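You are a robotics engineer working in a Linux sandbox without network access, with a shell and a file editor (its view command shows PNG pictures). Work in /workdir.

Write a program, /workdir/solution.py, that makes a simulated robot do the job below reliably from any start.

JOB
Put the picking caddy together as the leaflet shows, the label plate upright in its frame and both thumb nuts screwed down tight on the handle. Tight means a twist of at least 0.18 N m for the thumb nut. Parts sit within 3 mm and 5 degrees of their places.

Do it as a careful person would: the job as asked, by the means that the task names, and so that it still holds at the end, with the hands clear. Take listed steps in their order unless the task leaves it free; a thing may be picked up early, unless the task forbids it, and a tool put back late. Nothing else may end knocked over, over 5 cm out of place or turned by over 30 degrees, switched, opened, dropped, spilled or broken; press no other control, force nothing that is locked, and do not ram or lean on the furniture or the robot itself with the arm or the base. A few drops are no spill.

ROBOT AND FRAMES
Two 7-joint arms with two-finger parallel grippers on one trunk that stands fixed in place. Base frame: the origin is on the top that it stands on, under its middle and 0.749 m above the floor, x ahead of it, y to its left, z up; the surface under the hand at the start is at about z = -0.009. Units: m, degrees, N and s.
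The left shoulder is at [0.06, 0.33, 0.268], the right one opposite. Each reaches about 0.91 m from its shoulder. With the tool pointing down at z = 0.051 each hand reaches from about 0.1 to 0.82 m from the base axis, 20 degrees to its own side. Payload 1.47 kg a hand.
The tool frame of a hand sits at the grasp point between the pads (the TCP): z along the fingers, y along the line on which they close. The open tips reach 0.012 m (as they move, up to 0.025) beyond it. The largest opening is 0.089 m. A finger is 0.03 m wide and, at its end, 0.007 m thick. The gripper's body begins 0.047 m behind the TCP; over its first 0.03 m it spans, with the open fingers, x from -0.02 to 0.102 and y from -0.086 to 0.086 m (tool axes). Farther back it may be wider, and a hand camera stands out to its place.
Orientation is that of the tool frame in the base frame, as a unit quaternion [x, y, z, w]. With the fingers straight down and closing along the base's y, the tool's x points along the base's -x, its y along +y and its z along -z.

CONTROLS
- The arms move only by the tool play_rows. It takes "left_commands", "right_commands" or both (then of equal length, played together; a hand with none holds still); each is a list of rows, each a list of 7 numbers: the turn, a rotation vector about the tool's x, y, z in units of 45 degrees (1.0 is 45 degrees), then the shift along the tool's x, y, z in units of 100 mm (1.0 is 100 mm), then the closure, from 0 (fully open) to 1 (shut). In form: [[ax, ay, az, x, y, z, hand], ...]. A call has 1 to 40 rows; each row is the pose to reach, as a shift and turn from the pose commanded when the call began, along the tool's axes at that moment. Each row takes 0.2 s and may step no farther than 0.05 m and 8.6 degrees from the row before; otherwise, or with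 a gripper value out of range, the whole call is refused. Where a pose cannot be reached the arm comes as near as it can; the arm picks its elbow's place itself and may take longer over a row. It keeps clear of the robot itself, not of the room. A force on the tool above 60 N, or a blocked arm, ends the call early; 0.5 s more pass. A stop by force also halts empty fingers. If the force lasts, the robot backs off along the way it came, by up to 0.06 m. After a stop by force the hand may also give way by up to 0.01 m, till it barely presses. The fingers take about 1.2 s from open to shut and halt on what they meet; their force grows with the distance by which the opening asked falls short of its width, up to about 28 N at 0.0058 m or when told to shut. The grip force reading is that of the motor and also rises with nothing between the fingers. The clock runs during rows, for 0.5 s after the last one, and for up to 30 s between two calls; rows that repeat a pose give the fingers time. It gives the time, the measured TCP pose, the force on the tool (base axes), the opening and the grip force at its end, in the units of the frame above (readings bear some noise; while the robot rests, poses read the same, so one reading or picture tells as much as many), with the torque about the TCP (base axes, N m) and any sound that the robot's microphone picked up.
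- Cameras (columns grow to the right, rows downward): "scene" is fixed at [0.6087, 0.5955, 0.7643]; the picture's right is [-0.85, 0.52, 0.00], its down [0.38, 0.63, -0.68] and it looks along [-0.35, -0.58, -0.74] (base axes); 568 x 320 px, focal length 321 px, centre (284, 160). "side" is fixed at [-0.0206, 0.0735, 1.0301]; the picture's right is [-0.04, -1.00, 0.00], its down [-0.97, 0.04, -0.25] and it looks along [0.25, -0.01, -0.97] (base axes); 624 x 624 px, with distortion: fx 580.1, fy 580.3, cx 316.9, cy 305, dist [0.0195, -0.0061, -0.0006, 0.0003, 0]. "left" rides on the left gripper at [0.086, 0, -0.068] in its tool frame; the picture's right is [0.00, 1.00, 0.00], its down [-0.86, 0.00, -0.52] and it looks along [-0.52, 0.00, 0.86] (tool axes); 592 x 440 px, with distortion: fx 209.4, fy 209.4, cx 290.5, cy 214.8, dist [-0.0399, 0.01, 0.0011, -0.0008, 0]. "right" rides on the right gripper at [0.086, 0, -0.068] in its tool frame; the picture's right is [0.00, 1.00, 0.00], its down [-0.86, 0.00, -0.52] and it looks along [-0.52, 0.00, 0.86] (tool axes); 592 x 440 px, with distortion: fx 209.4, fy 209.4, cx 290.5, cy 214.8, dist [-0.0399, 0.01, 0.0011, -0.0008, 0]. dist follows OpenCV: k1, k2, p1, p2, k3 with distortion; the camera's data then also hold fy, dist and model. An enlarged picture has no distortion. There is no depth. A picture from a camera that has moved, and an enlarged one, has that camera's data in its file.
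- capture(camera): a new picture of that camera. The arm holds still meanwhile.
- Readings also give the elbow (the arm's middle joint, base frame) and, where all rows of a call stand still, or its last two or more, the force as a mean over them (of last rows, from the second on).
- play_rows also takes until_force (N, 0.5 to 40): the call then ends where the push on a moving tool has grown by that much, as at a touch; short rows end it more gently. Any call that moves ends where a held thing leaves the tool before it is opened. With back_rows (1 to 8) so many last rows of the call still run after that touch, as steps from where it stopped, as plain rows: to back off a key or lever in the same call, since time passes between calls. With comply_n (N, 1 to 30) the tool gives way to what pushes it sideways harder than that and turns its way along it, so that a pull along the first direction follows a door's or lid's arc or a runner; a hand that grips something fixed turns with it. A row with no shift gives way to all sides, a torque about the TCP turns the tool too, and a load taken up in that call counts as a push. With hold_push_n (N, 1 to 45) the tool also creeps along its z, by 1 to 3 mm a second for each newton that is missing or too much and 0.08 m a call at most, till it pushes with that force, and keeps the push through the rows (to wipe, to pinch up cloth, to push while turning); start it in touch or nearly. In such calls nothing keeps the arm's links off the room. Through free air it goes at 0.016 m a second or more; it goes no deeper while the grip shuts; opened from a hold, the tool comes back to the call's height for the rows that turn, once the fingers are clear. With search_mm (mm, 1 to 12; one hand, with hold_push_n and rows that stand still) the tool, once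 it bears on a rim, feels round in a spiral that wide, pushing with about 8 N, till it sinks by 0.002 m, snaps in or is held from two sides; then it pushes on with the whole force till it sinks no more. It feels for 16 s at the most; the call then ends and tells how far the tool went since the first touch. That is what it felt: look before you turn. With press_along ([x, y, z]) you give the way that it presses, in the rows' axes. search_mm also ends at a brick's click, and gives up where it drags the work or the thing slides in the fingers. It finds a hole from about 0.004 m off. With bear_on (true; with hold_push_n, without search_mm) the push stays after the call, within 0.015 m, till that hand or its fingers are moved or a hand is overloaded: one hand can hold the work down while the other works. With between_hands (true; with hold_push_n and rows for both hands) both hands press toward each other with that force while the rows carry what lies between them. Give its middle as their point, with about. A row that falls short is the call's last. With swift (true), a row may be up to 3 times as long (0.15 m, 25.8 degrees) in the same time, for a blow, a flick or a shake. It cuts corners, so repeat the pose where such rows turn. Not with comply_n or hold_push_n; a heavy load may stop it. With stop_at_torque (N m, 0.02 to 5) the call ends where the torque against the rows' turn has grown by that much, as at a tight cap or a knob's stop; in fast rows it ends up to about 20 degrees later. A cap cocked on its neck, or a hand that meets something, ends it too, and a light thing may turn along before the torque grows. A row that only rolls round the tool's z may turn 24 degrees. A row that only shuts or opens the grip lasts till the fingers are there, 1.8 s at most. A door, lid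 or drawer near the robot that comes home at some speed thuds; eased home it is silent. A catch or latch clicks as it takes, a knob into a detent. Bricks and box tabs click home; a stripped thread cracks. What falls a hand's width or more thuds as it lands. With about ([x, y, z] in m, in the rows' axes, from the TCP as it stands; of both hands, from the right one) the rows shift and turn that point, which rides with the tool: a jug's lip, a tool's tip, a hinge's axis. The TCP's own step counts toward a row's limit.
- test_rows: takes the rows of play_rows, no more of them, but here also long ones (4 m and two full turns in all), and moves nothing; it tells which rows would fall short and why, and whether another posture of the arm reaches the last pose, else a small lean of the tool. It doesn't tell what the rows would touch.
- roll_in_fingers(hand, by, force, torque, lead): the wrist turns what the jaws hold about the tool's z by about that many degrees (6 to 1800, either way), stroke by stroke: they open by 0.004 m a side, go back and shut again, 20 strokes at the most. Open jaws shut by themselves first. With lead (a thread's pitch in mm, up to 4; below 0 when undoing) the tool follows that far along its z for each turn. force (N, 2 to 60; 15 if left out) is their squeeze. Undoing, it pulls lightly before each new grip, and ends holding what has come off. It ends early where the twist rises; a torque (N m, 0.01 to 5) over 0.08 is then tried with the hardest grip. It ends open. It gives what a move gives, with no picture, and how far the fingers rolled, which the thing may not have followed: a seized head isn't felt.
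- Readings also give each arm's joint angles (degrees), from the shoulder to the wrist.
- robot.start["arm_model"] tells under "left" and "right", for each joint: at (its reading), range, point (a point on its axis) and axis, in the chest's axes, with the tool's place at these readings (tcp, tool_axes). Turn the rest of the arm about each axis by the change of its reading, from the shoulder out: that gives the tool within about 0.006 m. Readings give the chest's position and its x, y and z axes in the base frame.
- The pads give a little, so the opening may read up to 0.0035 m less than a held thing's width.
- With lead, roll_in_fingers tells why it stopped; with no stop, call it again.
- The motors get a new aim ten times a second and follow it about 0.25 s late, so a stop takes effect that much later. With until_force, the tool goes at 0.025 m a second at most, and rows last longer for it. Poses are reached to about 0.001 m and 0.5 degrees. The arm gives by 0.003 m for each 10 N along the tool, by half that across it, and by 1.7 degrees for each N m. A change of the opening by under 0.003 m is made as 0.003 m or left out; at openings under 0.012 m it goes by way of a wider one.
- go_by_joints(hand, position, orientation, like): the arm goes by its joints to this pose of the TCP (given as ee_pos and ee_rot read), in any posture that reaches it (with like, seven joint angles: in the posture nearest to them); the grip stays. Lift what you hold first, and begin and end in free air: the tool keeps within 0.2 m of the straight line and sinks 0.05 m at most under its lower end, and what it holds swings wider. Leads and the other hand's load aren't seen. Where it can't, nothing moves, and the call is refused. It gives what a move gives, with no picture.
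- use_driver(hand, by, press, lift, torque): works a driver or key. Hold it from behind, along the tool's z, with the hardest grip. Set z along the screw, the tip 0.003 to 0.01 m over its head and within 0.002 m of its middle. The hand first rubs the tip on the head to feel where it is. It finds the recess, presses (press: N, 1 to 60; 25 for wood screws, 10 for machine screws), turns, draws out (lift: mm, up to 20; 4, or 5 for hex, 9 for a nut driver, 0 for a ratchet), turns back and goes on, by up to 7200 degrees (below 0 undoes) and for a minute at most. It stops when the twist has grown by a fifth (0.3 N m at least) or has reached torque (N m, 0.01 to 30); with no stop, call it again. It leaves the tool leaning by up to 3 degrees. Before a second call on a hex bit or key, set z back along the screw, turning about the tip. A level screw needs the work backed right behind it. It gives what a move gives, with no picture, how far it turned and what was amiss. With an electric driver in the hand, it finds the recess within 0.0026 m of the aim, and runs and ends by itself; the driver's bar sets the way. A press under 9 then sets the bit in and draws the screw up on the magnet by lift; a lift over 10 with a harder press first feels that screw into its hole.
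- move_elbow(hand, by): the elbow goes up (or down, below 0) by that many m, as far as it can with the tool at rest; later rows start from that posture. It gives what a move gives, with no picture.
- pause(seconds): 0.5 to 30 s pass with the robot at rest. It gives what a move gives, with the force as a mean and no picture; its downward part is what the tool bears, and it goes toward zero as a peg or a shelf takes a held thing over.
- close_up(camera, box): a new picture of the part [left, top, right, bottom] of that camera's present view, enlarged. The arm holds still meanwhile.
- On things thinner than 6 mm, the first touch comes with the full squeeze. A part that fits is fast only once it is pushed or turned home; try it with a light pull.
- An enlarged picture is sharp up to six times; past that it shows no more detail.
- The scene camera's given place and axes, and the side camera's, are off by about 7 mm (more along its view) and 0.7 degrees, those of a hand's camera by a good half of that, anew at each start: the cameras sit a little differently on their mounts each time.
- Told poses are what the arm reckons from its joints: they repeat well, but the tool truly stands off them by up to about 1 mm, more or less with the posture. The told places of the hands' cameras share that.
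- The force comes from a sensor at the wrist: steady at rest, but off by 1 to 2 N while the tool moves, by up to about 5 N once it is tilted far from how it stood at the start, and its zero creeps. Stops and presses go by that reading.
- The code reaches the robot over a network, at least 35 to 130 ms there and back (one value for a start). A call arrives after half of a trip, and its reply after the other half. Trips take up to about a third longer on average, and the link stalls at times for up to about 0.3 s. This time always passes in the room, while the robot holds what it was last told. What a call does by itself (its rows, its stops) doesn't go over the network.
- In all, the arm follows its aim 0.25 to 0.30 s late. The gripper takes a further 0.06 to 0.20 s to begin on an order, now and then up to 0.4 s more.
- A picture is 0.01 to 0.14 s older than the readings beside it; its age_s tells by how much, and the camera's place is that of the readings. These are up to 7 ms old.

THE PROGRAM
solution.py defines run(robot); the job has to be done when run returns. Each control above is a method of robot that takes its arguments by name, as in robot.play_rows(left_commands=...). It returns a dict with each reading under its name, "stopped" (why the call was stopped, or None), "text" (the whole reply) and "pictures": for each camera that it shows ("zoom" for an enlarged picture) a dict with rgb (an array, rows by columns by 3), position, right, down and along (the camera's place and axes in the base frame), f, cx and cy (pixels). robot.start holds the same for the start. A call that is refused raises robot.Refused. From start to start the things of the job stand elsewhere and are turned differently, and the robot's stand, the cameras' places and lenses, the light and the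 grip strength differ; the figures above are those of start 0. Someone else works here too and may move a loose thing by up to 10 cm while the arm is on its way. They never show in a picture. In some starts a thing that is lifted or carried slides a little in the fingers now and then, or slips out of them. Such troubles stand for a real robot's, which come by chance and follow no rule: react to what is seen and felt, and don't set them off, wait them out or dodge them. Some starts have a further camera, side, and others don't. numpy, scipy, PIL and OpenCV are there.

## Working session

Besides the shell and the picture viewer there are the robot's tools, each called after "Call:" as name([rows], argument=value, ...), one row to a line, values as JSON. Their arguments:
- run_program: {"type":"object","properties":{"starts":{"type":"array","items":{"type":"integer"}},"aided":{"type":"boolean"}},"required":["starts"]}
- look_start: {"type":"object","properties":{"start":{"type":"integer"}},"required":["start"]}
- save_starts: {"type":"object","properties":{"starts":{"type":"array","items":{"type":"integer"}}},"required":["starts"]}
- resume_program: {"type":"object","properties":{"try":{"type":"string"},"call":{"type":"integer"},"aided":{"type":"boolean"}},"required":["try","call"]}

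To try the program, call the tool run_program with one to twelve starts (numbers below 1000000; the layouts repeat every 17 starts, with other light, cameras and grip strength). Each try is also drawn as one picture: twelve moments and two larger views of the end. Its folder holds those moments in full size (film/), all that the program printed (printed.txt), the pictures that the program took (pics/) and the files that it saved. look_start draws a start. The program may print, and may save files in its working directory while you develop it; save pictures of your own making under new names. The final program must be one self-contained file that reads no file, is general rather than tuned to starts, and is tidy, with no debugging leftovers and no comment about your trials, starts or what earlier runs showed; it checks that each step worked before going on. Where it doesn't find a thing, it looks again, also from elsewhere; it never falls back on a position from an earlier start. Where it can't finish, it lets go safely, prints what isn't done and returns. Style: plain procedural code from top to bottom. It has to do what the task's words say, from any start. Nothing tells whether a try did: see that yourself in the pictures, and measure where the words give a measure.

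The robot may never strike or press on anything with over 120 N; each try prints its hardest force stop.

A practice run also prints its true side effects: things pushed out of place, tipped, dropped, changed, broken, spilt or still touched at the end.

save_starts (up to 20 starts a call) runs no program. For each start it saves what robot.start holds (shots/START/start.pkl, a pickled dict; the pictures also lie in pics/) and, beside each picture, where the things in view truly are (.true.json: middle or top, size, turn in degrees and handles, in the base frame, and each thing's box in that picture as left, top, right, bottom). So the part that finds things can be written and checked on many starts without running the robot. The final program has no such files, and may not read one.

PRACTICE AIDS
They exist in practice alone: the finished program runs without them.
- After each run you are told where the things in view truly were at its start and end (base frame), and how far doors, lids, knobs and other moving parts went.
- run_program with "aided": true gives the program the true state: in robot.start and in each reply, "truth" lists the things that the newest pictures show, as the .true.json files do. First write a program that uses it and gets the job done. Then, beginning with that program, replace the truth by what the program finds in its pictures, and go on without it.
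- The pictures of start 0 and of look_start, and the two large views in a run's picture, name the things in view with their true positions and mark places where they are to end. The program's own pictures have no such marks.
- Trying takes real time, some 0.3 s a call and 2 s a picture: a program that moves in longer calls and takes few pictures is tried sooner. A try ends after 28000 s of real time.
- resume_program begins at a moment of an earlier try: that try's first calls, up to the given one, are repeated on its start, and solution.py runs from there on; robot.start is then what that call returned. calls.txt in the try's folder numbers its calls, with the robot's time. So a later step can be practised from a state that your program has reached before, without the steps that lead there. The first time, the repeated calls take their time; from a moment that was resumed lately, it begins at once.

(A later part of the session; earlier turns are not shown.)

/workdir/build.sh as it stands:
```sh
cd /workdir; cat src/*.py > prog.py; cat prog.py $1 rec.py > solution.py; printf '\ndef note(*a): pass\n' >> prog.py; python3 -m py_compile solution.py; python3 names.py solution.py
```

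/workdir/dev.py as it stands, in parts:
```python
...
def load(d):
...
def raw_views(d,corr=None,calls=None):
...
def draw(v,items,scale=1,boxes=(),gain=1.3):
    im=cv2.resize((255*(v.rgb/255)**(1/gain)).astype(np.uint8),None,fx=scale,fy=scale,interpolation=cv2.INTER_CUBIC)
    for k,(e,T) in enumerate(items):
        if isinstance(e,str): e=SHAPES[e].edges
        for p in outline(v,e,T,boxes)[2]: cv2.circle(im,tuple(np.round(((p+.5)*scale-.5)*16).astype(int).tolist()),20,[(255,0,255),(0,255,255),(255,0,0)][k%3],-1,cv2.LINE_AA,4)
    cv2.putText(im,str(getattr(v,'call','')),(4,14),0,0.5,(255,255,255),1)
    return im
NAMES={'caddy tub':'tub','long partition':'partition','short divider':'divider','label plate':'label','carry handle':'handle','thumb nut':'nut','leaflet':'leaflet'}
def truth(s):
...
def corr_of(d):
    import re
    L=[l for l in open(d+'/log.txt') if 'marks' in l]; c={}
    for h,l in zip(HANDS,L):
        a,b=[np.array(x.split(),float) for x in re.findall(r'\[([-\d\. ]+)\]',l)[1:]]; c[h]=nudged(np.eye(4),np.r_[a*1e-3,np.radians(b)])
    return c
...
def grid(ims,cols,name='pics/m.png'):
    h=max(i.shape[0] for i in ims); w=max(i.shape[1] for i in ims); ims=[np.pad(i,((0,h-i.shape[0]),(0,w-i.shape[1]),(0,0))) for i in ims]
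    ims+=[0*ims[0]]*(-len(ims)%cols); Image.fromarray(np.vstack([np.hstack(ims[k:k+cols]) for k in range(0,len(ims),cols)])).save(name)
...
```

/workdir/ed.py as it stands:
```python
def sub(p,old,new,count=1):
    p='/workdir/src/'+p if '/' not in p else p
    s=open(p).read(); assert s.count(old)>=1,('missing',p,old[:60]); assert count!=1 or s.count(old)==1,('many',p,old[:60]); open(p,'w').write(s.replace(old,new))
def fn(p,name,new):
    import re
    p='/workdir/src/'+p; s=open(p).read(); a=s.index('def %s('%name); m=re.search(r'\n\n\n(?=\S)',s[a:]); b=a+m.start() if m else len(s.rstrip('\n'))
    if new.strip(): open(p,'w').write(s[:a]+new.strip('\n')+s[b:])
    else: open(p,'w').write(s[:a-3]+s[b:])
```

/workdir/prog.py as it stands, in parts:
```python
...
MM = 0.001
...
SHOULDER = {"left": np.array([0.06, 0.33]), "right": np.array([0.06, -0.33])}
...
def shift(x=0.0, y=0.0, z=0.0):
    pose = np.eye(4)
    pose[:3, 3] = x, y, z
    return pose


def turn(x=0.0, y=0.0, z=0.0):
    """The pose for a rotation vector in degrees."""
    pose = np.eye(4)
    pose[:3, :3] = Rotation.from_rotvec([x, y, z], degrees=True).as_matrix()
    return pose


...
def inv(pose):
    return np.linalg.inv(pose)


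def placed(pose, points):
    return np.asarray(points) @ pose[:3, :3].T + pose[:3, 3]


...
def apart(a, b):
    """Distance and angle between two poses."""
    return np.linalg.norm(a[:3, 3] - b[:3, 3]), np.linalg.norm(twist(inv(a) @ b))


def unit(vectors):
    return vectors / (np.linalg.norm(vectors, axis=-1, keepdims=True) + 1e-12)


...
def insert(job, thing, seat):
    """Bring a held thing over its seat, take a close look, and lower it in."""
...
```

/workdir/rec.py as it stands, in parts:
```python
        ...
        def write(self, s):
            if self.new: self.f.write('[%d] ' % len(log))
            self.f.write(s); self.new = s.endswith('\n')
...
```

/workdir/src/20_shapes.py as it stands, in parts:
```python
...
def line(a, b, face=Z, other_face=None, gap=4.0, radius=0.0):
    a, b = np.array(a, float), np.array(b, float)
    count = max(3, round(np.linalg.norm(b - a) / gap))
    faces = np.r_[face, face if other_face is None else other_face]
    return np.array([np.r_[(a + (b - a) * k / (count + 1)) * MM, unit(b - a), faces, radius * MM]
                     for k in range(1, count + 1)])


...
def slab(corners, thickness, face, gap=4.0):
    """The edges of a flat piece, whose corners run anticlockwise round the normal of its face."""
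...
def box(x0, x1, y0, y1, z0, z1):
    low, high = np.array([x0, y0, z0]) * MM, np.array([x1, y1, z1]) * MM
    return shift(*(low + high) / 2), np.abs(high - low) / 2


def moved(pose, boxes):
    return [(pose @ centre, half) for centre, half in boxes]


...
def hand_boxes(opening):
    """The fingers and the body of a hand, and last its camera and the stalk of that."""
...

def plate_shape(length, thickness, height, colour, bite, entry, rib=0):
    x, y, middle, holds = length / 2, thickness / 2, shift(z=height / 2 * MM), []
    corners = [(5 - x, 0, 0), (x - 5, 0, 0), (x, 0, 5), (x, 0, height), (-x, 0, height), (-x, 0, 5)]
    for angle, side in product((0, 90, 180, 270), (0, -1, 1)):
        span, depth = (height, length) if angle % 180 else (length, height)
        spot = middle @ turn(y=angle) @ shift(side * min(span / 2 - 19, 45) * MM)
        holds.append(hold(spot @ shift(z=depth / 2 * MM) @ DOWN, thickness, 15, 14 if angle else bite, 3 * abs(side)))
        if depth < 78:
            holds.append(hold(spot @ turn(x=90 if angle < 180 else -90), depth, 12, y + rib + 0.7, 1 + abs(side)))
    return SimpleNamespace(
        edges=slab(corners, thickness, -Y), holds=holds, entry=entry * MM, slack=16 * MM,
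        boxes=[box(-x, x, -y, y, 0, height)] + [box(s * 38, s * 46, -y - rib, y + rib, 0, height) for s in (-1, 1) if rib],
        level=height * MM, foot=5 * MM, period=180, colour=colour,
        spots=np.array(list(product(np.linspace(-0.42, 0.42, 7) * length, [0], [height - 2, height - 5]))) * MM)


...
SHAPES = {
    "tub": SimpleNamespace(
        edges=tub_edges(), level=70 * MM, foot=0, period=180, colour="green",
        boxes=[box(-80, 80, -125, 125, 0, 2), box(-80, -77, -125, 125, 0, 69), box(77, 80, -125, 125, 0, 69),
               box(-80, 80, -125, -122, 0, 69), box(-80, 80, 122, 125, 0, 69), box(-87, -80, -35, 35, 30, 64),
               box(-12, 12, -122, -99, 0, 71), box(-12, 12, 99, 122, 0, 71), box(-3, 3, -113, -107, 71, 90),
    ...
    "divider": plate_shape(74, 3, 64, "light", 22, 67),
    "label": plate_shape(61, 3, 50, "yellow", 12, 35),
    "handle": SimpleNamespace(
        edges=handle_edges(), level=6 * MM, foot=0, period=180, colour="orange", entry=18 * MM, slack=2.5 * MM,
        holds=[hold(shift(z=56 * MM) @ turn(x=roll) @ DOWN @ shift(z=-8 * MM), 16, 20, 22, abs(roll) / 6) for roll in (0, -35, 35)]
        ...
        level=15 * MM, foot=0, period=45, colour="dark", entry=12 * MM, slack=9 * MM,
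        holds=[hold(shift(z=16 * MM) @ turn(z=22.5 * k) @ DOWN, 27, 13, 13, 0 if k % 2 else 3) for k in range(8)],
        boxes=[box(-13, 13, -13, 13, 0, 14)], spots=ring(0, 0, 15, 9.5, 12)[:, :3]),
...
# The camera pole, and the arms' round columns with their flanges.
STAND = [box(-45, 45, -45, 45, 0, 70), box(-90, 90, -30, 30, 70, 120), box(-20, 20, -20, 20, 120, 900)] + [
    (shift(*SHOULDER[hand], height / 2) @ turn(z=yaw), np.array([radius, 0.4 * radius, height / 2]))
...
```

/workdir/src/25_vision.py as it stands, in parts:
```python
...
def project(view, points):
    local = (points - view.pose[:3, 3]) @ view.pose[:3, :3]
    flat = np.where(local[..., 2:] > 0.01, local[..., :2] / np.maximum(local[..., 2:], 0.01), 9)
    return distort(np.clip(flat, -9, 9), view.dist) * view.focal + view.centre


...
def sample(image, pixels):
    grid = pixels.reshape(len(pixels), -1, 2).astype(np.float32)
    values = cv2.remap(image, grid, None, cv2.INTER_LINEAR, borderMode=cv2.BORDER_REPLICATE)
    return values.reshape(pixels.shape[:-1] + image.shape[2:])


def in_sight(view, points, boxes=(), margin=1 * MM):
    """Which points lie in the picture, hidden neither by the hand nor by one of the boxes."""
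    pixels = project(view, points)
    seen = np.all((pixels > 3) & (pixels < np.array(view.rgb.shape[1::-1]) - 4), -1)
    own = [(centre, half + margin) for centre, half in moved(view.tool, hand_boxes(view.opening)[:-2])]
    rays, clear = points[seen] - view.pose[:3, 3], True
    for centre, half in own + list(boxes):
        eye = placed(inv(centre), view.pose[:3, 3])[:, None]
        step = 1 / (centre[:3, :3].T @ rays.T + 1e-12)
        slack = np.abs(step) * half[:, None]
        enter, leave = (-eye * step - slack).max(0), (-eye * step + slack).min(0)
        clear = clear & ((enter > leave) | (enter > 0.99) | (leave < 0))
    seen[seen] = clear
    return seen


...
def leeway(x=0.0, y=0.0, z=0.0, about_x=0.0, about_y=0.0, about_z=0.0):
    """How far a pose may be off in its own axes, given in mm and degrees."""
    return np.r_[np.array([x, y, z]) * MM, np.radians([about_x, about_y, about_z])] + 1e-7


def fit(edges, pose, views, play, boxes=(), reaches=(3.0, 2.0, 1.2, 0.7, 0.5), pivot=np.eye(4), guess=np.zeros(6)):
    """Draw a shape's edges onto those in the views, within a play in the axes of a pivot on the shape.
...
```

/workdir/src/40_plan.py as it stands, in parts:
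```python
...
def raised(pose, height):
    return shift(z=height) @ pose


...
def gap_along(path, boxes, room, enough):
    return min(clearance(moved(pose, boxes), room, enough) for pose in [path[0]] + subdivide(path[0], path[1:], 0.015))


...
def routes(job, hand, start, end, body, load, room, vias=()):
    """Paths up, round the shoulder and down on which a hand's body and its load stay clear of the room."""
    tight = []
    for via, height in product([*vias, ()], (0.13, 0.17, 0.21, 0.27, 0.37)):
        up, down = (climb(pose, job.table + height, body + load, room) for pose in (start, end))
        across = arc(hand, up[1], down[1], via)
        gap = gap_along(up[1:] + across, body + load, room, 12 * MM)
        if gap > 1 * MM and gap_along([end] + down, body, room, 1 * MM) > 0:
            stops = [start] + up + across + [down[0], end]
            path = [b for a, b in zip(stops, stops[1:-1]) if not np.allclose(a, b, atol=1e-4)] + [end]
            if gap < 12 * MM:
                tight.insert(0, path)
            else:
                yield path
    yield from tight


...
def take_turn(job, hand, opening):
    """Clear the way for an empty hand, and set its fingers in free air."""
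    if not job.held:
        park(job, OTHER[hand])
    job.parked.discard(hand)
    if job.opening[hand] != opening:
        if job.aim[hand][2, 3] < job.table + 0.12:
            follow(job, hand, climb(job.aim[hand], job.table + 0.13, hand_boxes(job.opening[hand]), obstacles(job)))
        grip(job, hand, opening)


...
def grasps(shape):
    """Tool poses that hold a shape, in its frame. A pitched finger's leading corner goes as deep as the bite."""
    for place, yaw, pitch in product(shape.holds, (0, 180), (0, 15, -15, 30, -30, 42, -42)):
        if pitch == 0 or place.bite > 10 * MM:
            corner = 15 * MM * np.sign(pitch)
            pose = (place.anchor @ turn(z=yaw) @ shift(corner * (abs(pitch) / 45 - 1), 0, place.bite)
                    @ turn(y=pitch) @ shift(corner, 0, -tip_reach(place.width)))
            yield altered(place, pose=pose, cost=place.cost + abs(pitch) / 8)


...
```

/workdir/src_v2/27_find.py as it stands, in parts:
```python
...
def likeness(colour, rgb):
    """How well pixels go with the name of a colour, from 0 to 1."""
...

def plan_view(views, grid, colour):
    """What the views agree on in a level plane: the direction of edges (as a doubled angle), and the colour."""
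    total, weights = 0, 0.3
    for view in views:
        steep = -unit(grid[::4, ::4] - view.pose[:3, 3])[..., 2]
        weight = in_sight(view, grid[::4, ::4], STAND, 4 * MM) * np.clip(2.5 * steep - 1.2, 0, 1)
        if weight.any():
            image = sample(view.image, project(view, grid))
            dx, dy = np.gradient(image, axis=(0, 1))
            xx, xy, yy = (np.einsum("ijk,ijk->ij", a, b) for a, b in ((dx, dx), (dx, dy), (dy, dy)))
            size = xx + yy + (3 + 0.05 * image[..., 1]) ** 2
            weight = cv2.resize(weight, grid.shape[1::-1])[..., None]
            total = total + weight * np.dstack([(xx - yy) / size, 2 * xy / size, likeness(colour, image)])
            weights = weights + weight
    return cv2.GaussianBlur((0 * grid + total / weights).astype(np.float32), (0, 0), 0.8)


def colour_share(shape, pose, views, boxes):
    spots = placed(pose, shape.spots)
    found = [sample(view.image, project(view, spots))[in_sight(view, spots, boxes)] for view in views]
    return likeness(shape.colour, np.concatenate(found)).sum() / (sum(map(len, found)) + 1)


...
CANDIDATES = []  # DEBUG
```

View /workdir/pics/m.png

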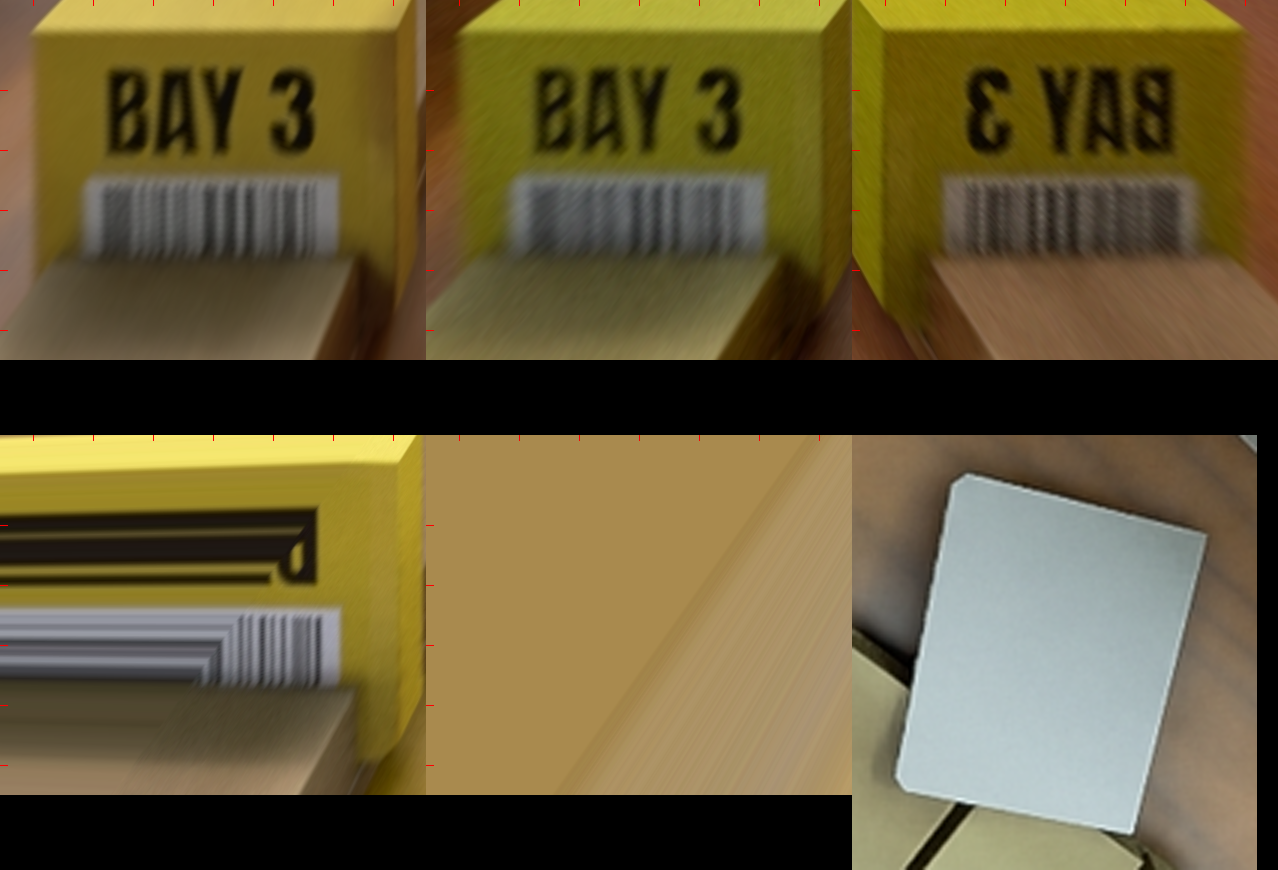

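```bash
cd /workdir && python3 - <<'E'
from ed import *
sub('20_shapes.py','box(-90, 90, -30, 30, 70, 120)','box(-90, 77, -27, 27, 70, 108)')
sub('20_shapes.py','27, 13, 13, 0 if k % 2 else 3)','27, 8, 13, 0 if k % 2 else 3)')
sub('20_shapes.py','entry=18 * MM, slack=2.5 * MM','entry=18 * MM, slack=5 * MM')
sub('20_shapes.py','corners = [(5 - x, 0, 0), (x - 5, 0, 0), (x, 0, 5), (x, 0, height), (-x, 0, height), (-x, 0, 5)]',
 '''corners = [(3 - x, 0, 0), (x - 3, 0, 0), (x, 0, 3), (x, 0, height), (-x, 0, height), (-x, 0, 3)]
    marks = [line((e * 21.3, s * y, 8), (e * 21.3, s * y, 25), s * Y, gap=2) for s, e in product((-1, 1), (-1, 1)) if barcode]
    spots = ([(k * x, 0, height - drop) for k in np.linspace(-0.84, 0.84, 7) for drop in (2, 5)]
             + [(s * (x - 4), 0, k * height) for s in (-1, 1) for k in (0.1, 0.4, 0.65)])''')
sub('20_shapes.py','bite, entry, rib=0):','bite, entry, rib=0, barcode=False):')
sub('20_shapes.py','edges=slab(corners, thickness, -Y), holds','edges=np.vstack([slab(corners, thickness, -Y), *marks]), holds')
sub('20_shapes.py','''period=180, colour=colour,
        spots=np.array(list(product(np.linspace(-0.42, 0.42, 7) * length, [0], [height - 2, height - 5]))) * MM)''','''period=180, colour=colour, spots=np.array(spots) * MM)''')
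sub('20_shapes.py','"yellow", 12, 35)','"yellow", 12, 35, barcode=True)')
sub('40_plan.py','(0, 15, -15, 30, -30, 42, -42)','(0, 8, -8, 18, -18, 30, -30, 42, -42, 52, -52)')
sub('40_plan.py','shift(corner * (abs(pitch) / 45 - 1), 0, place.bite)','shift(corner * min(abs(pitch) / 45 - 1, 0), 0, place.bite)')
fn('40_plan.py','climb','''
def climb(hand, pose, height, boxes, room):
    """Two poses by which a hand rises: straight at first, and once clear away from the columns and the end of its reach."""
    away = min((pose[:2, 3] - column for column in SHOULDER.values()), key=np.linalg.norm)
    inward, rise = SHOULDER[hand] - pose[:2, 3], max(height - pose[2, 3], 0)
    aside = (unit(away) * max(0.18 - np.linalg.norm(away), 0)
             + unit(inward) * max(np.linalg.norm(inward) + 0.46 * height - 0.76, 0))
    top = shift(*aside, rise) @ pose
    bends = [raised(pose, lift) for lift in np.arange(15 * MM, rise, 15 * MM) if aside.any()]
    return [next((bend for bend in bends if gap_along([bend, top], boxes, room, 6 * MM) > 5 * MM), raised(pose, rise)), top]
''')
sub('40_plan.py','climb(pose, job.table + height,','climb(hand, pose, job.table + height,')
sub('40_plan.py','climb(job.aim[hand], job.table','climb(hand, job.aim[hand], job.table')
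sub('27_find.py','''def plan_view(views, grid, colour):
    """What the views agree on in a level plane: the direction of edges (as a doubled angle), and the colour."""''',
'''def traits(image, colour):
    """For each pixel the direction of its edge (as a doubled angle) and its likeness to a colour."""
    dx, dy = np.gradient(image, axis=(0, 1))
    xx, xy, yy = (np.einsum("ijk,ijk->ij", a, b) for a, b in ((dx, dx), (dx, dy), (dy, dy)))
    size = xx + yy + (3 + 0.05 * image[..., 1]) ** 2
    return np.dstack([(xx - yy) / size, 2 * xy / size, likeness(colour, image)])


def plan_view(views, grid, colour):
    """The traits that the views agree on in a level plane."""''')
sub('27_find.py','''            image = sample(view.image, project(view, grid))
            dx, dy = np.gradient(image, axis=(0, 1))
            xx, xy, yy = (np.einsum("ijk,ijk->ij", a, b) for a, b in ((dx, dx), (dx, dy), (dy, dy)))
            size = xx + yy + (3 + 0.05 * image[..., 1]) ** 2
''','')
sub('27_find.py','weight * np.dstack([(xx - yy) / size, 2 * xy / size, likeness(colour, image)])','weight * traits(sample(view.image, project(view, grid)), colour)')
fn('25_vision.py','in_sight','''
def free_sight(view, points, boxes, margin):
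    """What share of the way to each point a camera sees, before its hand or one of the boxes comes between."""
    own = [(centre, half + margin) for centre, half in moved(view.tool, hand_boxes(view.opening)[:-2])]
    rays, share = points - view.pose[:3, 3], np.ones(len(points))
    for centre, half in own + list(boxes):
        eye = placed(inv(centre), view.pose[:3, 3])[:, None]
        step = 1 / (centre[:3, :3].T @ rays.T + 1e-12)
        slack = np.abs(step) * half[:, None]
        enter, leave = (-eye * step - slack).max(0), (-eye * step + slack).min(0)
        share = np.where((enter > leave) | (leave < 0), share, np.minimum(share, enter))
    return share


def in_sight(view, points, boxes=(), margin=1 * MM):
    """Which points lie in the picture and are not hidden."""
    pixels = project(view, points)
    seen = np.all((pixels > 3) & (pixels < np.array(view.rgb.shape[1::-1]) - 4), -1)
    seen[seen] = free_sight(view, points[seen], boxes, margin) > 0.99
    return seen
''')
open('src/28_fallen.py','w').write('''

def clues(view, colour, boxes):
    """An enlarged picture's traits, and as a fourth layer the depth to which nothing known hides things."""
    pixels = np.stack(np.meshgrid(*(np.arange(1.5, size, 4) for size in view.rgb.shape[1::-1])), -1)
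    points = placed(view.pose, np.insert((pixels - view.centre) / view.focal, 2, 1, -1))
    depth = free_sight(view, points.reshape(-1, 3), boxes, 2 * MM).reshape(points.shape[:2]).astype(np.float32)
    return traits(view.image, colour), cv2.resize(depth, view.rgb.shape[1::-1], interpolation=cv2.INTER_NEAREST)


def rate(shape, poses, views, layers):
    """Score many poses of a shape by the edges and the colour that the views have there."""
    edges = shape.edges[::len(shape.edges) // 45]
    samples = np.vstack([edges, np.c_[shape.spots, np.tile(np.r_[X, Z, -Z, 0], (len(shape.spots), 1))]]).T.astype(np.float32)
    total = count = 0
    for view, layer in zip(views, layers):
        local = (inv(view.pose) @ poses)[:, :3].astype(np.float32).swapaxes(0, 1)
        x, y, z = local[..., :3] @ samples[:3] + local[..., 3:]
        dx, dy, dz = local[..., :3] @ samples[3:6]
        dx, dy = dx - x * dz / z, dy - y * dz / z
        length = np.sqrt(dx * dx + dy * dy + 0.01)
        dx, dy = dx / length, dy / length
        eye = -(local[..., :3] * local[..., 3:]).sum(0)
        facing = np.maximum(*(eye @ face - (samples[:3] * face).sum(0) for face in (samples[6:9], samples[9:12]))) > 0
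        u, v = (offset * float(view.focal[0]) / z + float(centre)
                for offset, centre in zip((x - samples[12] * dy, y + samples[12] * dx), view.centre))
        cosine, sine, colour, depth = cv2.split(cv2.remap(layer, u, v, cv2.INTER_NEAREST))
        value = cosine * (dx * dx - dy * dy) - 2 * sine * dx * dy
        value[:, len(edges):] = colour[:, len(edges):]
        seen = facing & (z < depth + 4 * MM)
        total, count = total + value * seen, count + seen.astype(np.float32)
    edge, colour = (total[:, part].sum(1) / (count[:, part] + 0.15 * len(views)).sum(1)
                    for part in (slice(len(edges)), slice(len(edges), None)))
    return (edge + 0.1) * (colour + 0.2)


def middle(shape):
    return shift(*(shape.edges[:, :3].min(0) + shape.edges[:, :3].max(0)) / 2)


def scatter(places, turns):
    poses = np.tile(np.eye(4), (len(places), 1, 1))
    poses[:, :3, 3], poses[:, :3, :3] = places, turns.as_matrix()
    return poses


def find_fallen(shape, views, point, spread, boxes):
    """Likely poses of a shape that lies any way round near a point on the table: many guesses, improved by chance."""
    chance, centre, count = np.random.default_rng(0), middle(shape), 30000
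    hull = placed(inv(centre), shape.edges[::5, :3]).T
    strides = 8 * MM / np.r_[1, 1, 1, np.sqrt((hull ** 2).sum(0) - hull ** 2).max(1)]

    def lowest(poses):
        return (poses[:, 2, :3] @ hull).min(1) + poses[:, 2, 3] - point[2]

    angles = chance.uniform(0, 360, (count, 3))
    angles[:count // 2, 1:] = chance.choice([(90, 0), (90, 0), (0, 0)], count // 2)
    poses = scatter(point + chance.uniform(-spread, spread, (count, 3)), Rotation.from_euler("ZXY", angles, degrees=True))
    poses[:, 2, 3] += 0.08 * chance.random(count) ** 4 - lowest(poses)
    found = [clues(view, shape.colour, boxes) for view in views]
    for blur, kept, rounds in ((4, 8000, 12), (3, 2500, 40), (1.5, 600, 80)):
        layers = [np.dstack([cv2.GaussianBlur(layer, (0, 0), blur) * np.float32([blur, blur, 2]) / 2, depth]) for layer, depth in found]
        scores = rate(shape, poses @ inv(centre), views, layers)
        best = np.argsort(-scores)[:kept]
        poses, scores = poses[best], scores[best]
        for _ in range(rounds):
            steps = chance.normal(0, strides, (kept, 6)) * (chance.random((kept, 6)) < 0.5) * chance.uniform(0.1, blur / 3, (kept, 1))
            others = poses @ scatter(steps[:, :3], Rotation.from_rotvec(steps[:, 3:]))
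            others[:, 2, 3] -= np.minimum(lowest(others), 0)
            ratings = rate(shape, others @ inv(centre), views, layers)
            poses[ratings > scores] = others[ratings > scores]
            scores = np.maximum(scores, ratings)
    likely = []
    for k in np.argsort(-scores):
        pose = poses[k]
        if all(apart(pose, other)[0] > 8 * MM or np.abs(np.diag(inv(pose) @ other)).min() < 0.95 for other in likely):
            likely.append(pose)
            CANDIDATES.append(scores[k])  # DEBUG
        if len(likely) == 12:
            break
    return [pose @ inv(centre) for pose in likely]
''')
E
cat > t17.py <<'E'
from dev import *
TN={v:k for k,v in NAMES.items()}
def cases(pat):
    for d in sorted(glob.glob('runs/'+pat)):
        N=pickle.load(open(d+'/notes.pkl','rb')); _,log=load(d)
        for n in N:
            if n[1]!='search': continue
            C=[k+1 for k,(nm,a,r) in enumerate(log[:n[0]]) if nm=='close_up'][-n[3]:]
            tr={tuple(t['centre']):t for c in C for t in log[c-1][2].get('truth') or [] if t['name']==TN[n[2]]}
            known=[b[0][:3,3] for b in n[6]]
            tr=[t for t in tr.values() if min(np.linalg.norm(t['centre']-k) for k in known)>0.005]
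            yield SimpleNamespace(d=d,call=n[0],kind=n[2],C=C,point=n[4],boxes=n[6],truth=tr[0] if tr else None)
if __name__=='__main__':
  ims=[]
  for c in list(cases('016*'))+list(cases('014_start6')):
    if c.kind=='nut' and c.call>481: continue
    V=raw_views(c.d,corr_of(c.d),c.C); sh=SHAPES[c.kind]; t0=time.time(); prog.CANDIDATES.clear()
    L=find_fallen(sh,V,c.point,0.15,c.boxes); t1=time.time(); R=[]
    for p,s in zip(L,prog.CANDIDATES):
        q,sup=fit(sh.edges,p,V,leeway(5,5,5,8,8,8),c.boxes,pivot=middle(sh)); R.append((sup*colour_share(sh,q,V,c.boxes),sup,s,np.linalg.norm((q@middle(sh))[:3,3]-c.truth['centre'])*1e3 if c.truth else -1,q))
    print(c.d[5:],c.call,c.kind,c.truth and c.truth['tilt'],'%.0f+%.0fs'%(t1-t0,time.time()-t1),' | '.join('%.2f %.2f %.2f e%.0f'%r[:4] for r in R[:5]),flush=True)
    ims.append(draw(V[0],[(c.kind,max(R,key=lambda r:r[0]*r[2])[4])],0.6,c.boxes))
  grid(ims,4)
E
OMP_NUM_THREADS=1 OPENBLAS_NUM_THREADS=1 python3 t17.py
```

```text
016_start14 95 partition 0 2+1s 0.64 0.80 0.39 e1 | 0.40 0.49 0.33 e14 | 0.43 0.52 0.33 e8 | 0.38 0.49 0.32 e15 | 0.39 0.50 0.28 e11
016_start14 278 label 0 2+1s 0.36 0.51 0.37 e113 | 0.59 0.60 0.36 e0 | 0.36 0.49 0.36 e133 | 0.32 0.46 0.35 e131 | 0.25 0.36 0.32 e130
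016_start18 480 nut 0 2+1s 0.73 0.75 0.54 e7 | 0.73 0.75 0.53 e7 | 0.73 0.76 0.53 e7 | 0.73 0.75 0.53 e7 | 0.73 0.75 0.49 e7
016_start19 193 divider 96 2+1s 0.75 0.75 0.52 e2 | 0.73 0.76 0.39 e111 | 0.44 0.46 0.37 e100 | 0.39 0.45 0.35 e77 | 0.81 0.87 0.35 e123
016_start21 162 divider 1 2+1s 0.66 0.68 0.43 e50 | 0.70 0.74 0.42 e100 | 0.62 0.65 0.41 e0 | 0.34 0.36 0.35 e148 | 0.36 0.38 0.33 e155
016_start21 249 divider 90 2+1s 0.65 0.66 0.55 e1 | 0.65 0.66 0.37 e1 | 0.65 0.66 0.36 e1 | 0.62 0.62 0.33 e1 | 0.29 0.38 0.31 e7
016_start24 264 label 45 2+1s 0.48 0.50 0.39 e1 | 0.31 0.37 0.30 e9 | 0.32 0.36 0.29 e5 | 0.30 0.32 0.26 e10 | 0.26 0.31 0.26 e2
016_start5 95 partition 22 2+1s 0.60 0.73 0.32 e1 | 0.27 0.38 0.24 e11 | 0.27 0.38 0.23 e19 | 0.21 0.28 0.23 e16 | 0.14 0.22 0.22 e71
016_start9 444 nut 0 1+0s 0.67 0.69 0.53 e8 | 0.67 0.69 0.53 e8 | 0.67 0.69 0.52 e8 | 0.67 0.69 0.52 e8 | 0.00 0.00 0.48 e97
014_start6 163 divider 0 2+1s 0.65 0.66 0.54 e109 | 0.66 0.67 0.42 e230 | 0.50 0.67 0.34 e393 | 0.39 0.44 0.32 e387 | 0.32 0.37 0.31 e245
014_start6 183 divider 0 2+1s 0.69 0.70 0.49 e109 | 0.53 0.55 0.41 e231 | 0.56 0.57 0.40 e231 | 0.42 0.44 0.35 e391 | 0.33 0.36 0.34 e244
014_start6 230 divider 0 2+1s 0.70 0.73 0.36 e231 | 0.25 0.38 0.30 e229 | 0.39 0.47 0.29 e392 | 0.31 0.32 0.29 e381 | 0.33 0.35 0.28 e380
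014_start6 265 divider 0 3+1s 0.60 0.76 0.39 e104 | 0.60 0.73 0.35 e1 | 0.61 0.63 0.33 e223 | 0.51 0.64 0.32 e108 | 0.44 0.49 0.31 e223
014_start6 328 divider 0 2+1s 0.24 0.39 0.26 e327 | 0.36 0.44 0.25 e361 | 0.35 0.38 0.25 e391 | 0.00 0.48 0.25 e380 | 0.41 0.47 0.24 e114
014_start6 389 label 0 2+1s 0.68 0.70 0.33 e1 | 0.31 0.38 0.29 e10 | 0.30 0.34 0.29 e11 | 0.29 0.38 0.29 e40 | 0.29 0.37 0.28 e10
014_start6 419 label 0 2+1s 0.58 0.62 0.37 e3 | 0.38 0.44 0.30 e10 | 0.32 0.40 0.28 e9 | 0.54 0.55 0.27 e8 | 0.35 0.42 0.26 e9
```

View /workdir/pics/m.png

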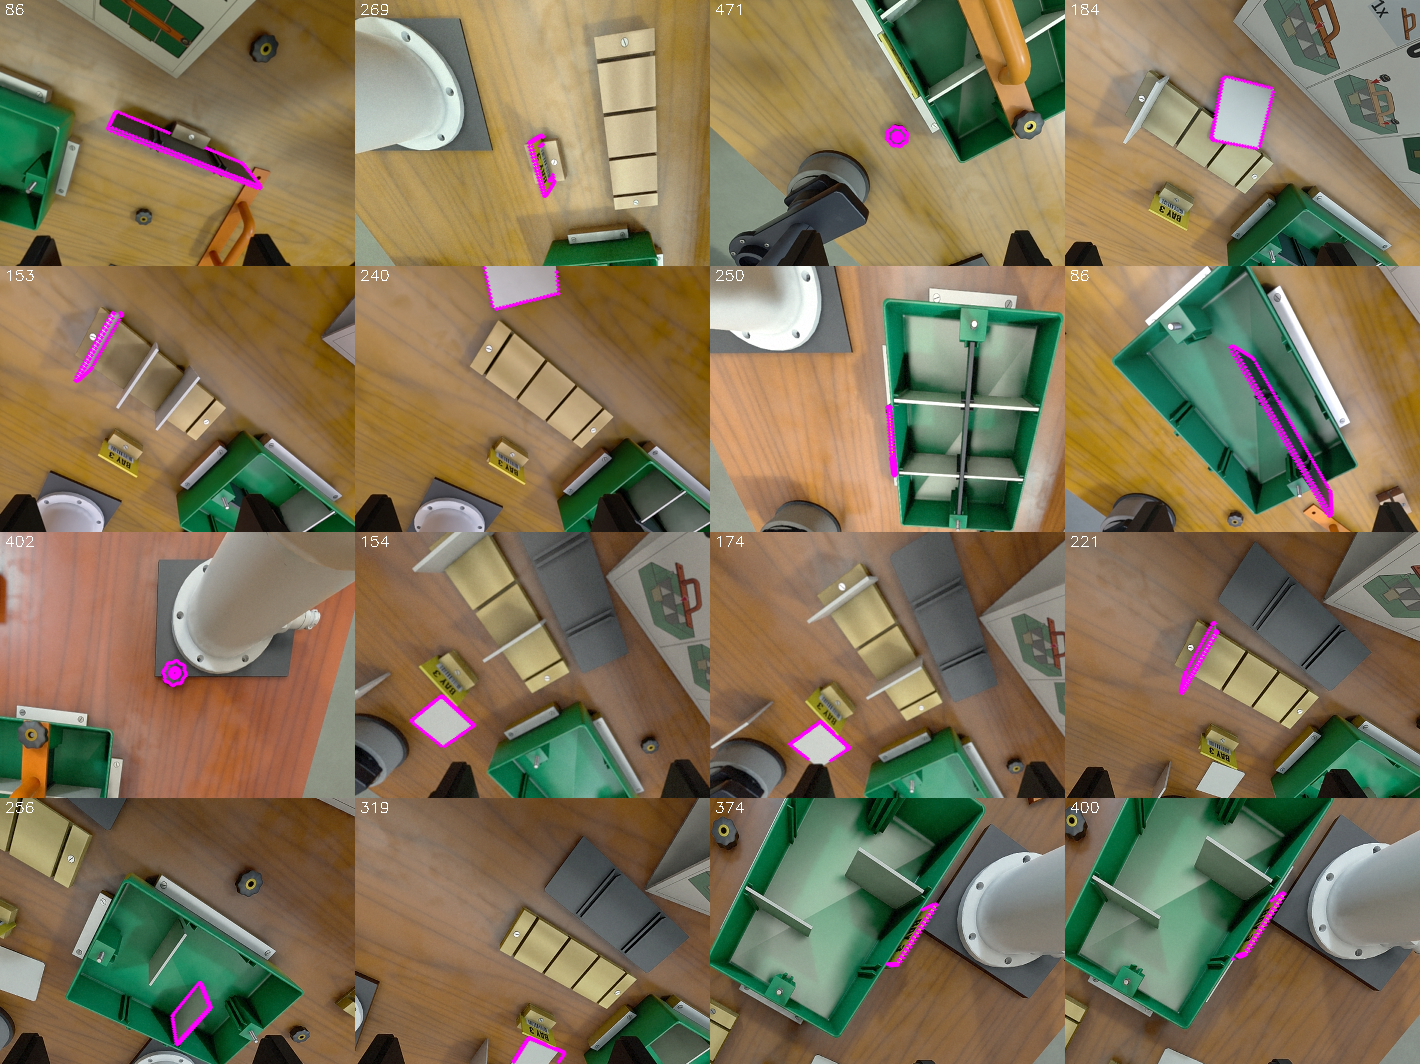

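```bash
cd /workdir && cat > t16.py <<'E'
from dev import *
from t17 import cases
def meas(V,P,a,b,ax):
    r=[fit(line(a,b,gap=2),P,V,leeway(*[5 if k in(ax,2) else 0 for k in range(3)]),[],(3,2,1,.7),guess=np.r_[np.eye(3)[ax]*u+Z*w,0,0,0]*MM) for u in (-3,0,3) for w in (-3,0,3)]
    p,s=max(r,key=lambda e:e[1]); q=placed(inv(P)@p,np.array(a)*MM)*1e3; return '%.1f,z%.1f(%.2f)'%(q[ax],q[2],s)
for c in cases('016*'):
    if (c.d[-2:],c.call) not in (('21',249),('14',278),('14',95),('t5',95),('24',264)): continue
    V=raw_views(c.d,corr_of(c.d),c.C); N=[n for n in pickle.load(open(c.d+'/notes.pkl','rb')) if n[1]=='refit']; first=lambda k:[n[6] for n in N if n[2]==k][0]
    print(c.d,c.call)
    if c.call in (249,278):
        P=first('divider'); P=P if P[1,1]>0 else P@turn(z=180)
        print(' div x',[meas(V,P,(s*27,5,14),(s*27,95,14),0) for s in (-1,1)],'y',meas(V,P,(-20,-20,14),(20,-20,14),1),meas(V,P,(-20,170,14),(20,170,14),1))
        P=first('label'); print(' lab x',[meas(V,P,(s*18,-15,14),(s*18,15,14),0) for s in (-1,1)],'y',[meas(V,P,(-15,s*17,14),(15,s*17,14),1) for s in (-1,1)])
    if c.d[-2:]=='14' and c.call==95:
        P=first('partition'); print(' part x',[meas(V,P,(s*23,-15,14),(s*23,15,14),0) for s in (-1,1)],'y',[meas(V,P,(-20,s*17,14),(20,s*17,14),1) for s in (-1,1)])
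    if c.d[-2:] in ('t5','24'):
        P=N[-1][7]; print(' rails',[meas(V,P,(s*95,-70,15),(s*95,70,15),0) for s in (-1,1)],[meas(V,P,(-40,s*140,15),(40,s*140,15),1) for s in (-1,1)],[meas(V,P,(-94,s*88,15),(-83,s*88,15),1) for s in (-1,1)],[meas(V,P,(s*42,-139,15),(s*42,-128,15),0) for s in (-1,1)])
E
python3 t16.py
```

```text
runs/016_start14 95
 part x ['-25.4,z15.5(0.47)', '24.6,z15.2(0.42)'] y ['-18.5,z8.4(0.71)', '20.4,z16.2(0.74)']
runs/016_start14 278
 div x ['-29.2,z14.6(0.82)', '30.4,z15.2(0.84)'] y -19.5,z15.0(0.71) 169.9,z16.0(0.80)
 lab x ['-17.2,z20.5(0.19)', '22.7,z21.4(0.21)'] y ['-18.5,z15.0(0.68)', '19.4,z4.7(0.58)']
runs/016_start21 249
 div x ['-29.4,z14.6(0.89)', '30.5,z14.7(0.89)'] y -20.4,z15.5(0.86) 169.3,z15.1(0.90)Traceback (most recent call last):
  File "/workdir/t16.py", line 13, in <module>
    P=first('label'); print(' lab x',[meas(V,P,(s*18,-15,14),(s*18,15,14),0) for s in (-1,1)],'y',[meas(V,P,(-15,s*17,14),(15,s*17,14),1) for s in (-1,1)])
  File "/workdir/t16.py", line 8, in <lambda>
    V=raw_views(c.d,corr_of(c.d),c.C); N=[n for n in pickle.load(open(c.d+'/notes.pkl','rb')) if n[1]=='refit']; first=lambda k:[n[6] for n in N if n[2]==k][0]
                                                                                                                                ~~~~~~~~~~~~~~~~~~~~~~~~~~~~^^^
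IndexError: list index out of range
```

```bash
cd /workdir && sed -i "s/(('21',249),('14',278),('14',95),/(/" t16.py && python3 t16.py
```

```text
runs/016_start24 264
 rails ['-97.3,z19.2(0.71)', '95.5,z17.4(0.69)'] ['-142.3,z12.8(0.60)', '142.2,z20.1(0.49)'] ['-88.8,z19.2(0.44)', '90.5,z19.9(0.44)'] ['-45.4,z19.0(0.28)', '43.7,z19.5(0.34)']
runs/016_start5 95
 rails ['-96.8,z6.3(0.50)', '97.4,z11.3(0.51)'] ['-139.4,z27.3(0.49)', '143.2,z9.5(0.55)'] ['-89.5,z17.6(0.42)', '89.5,z17.8(0.41)'] ['-44.3,z17.5(0.25)', '44.6,z17.4(0.29)']
```

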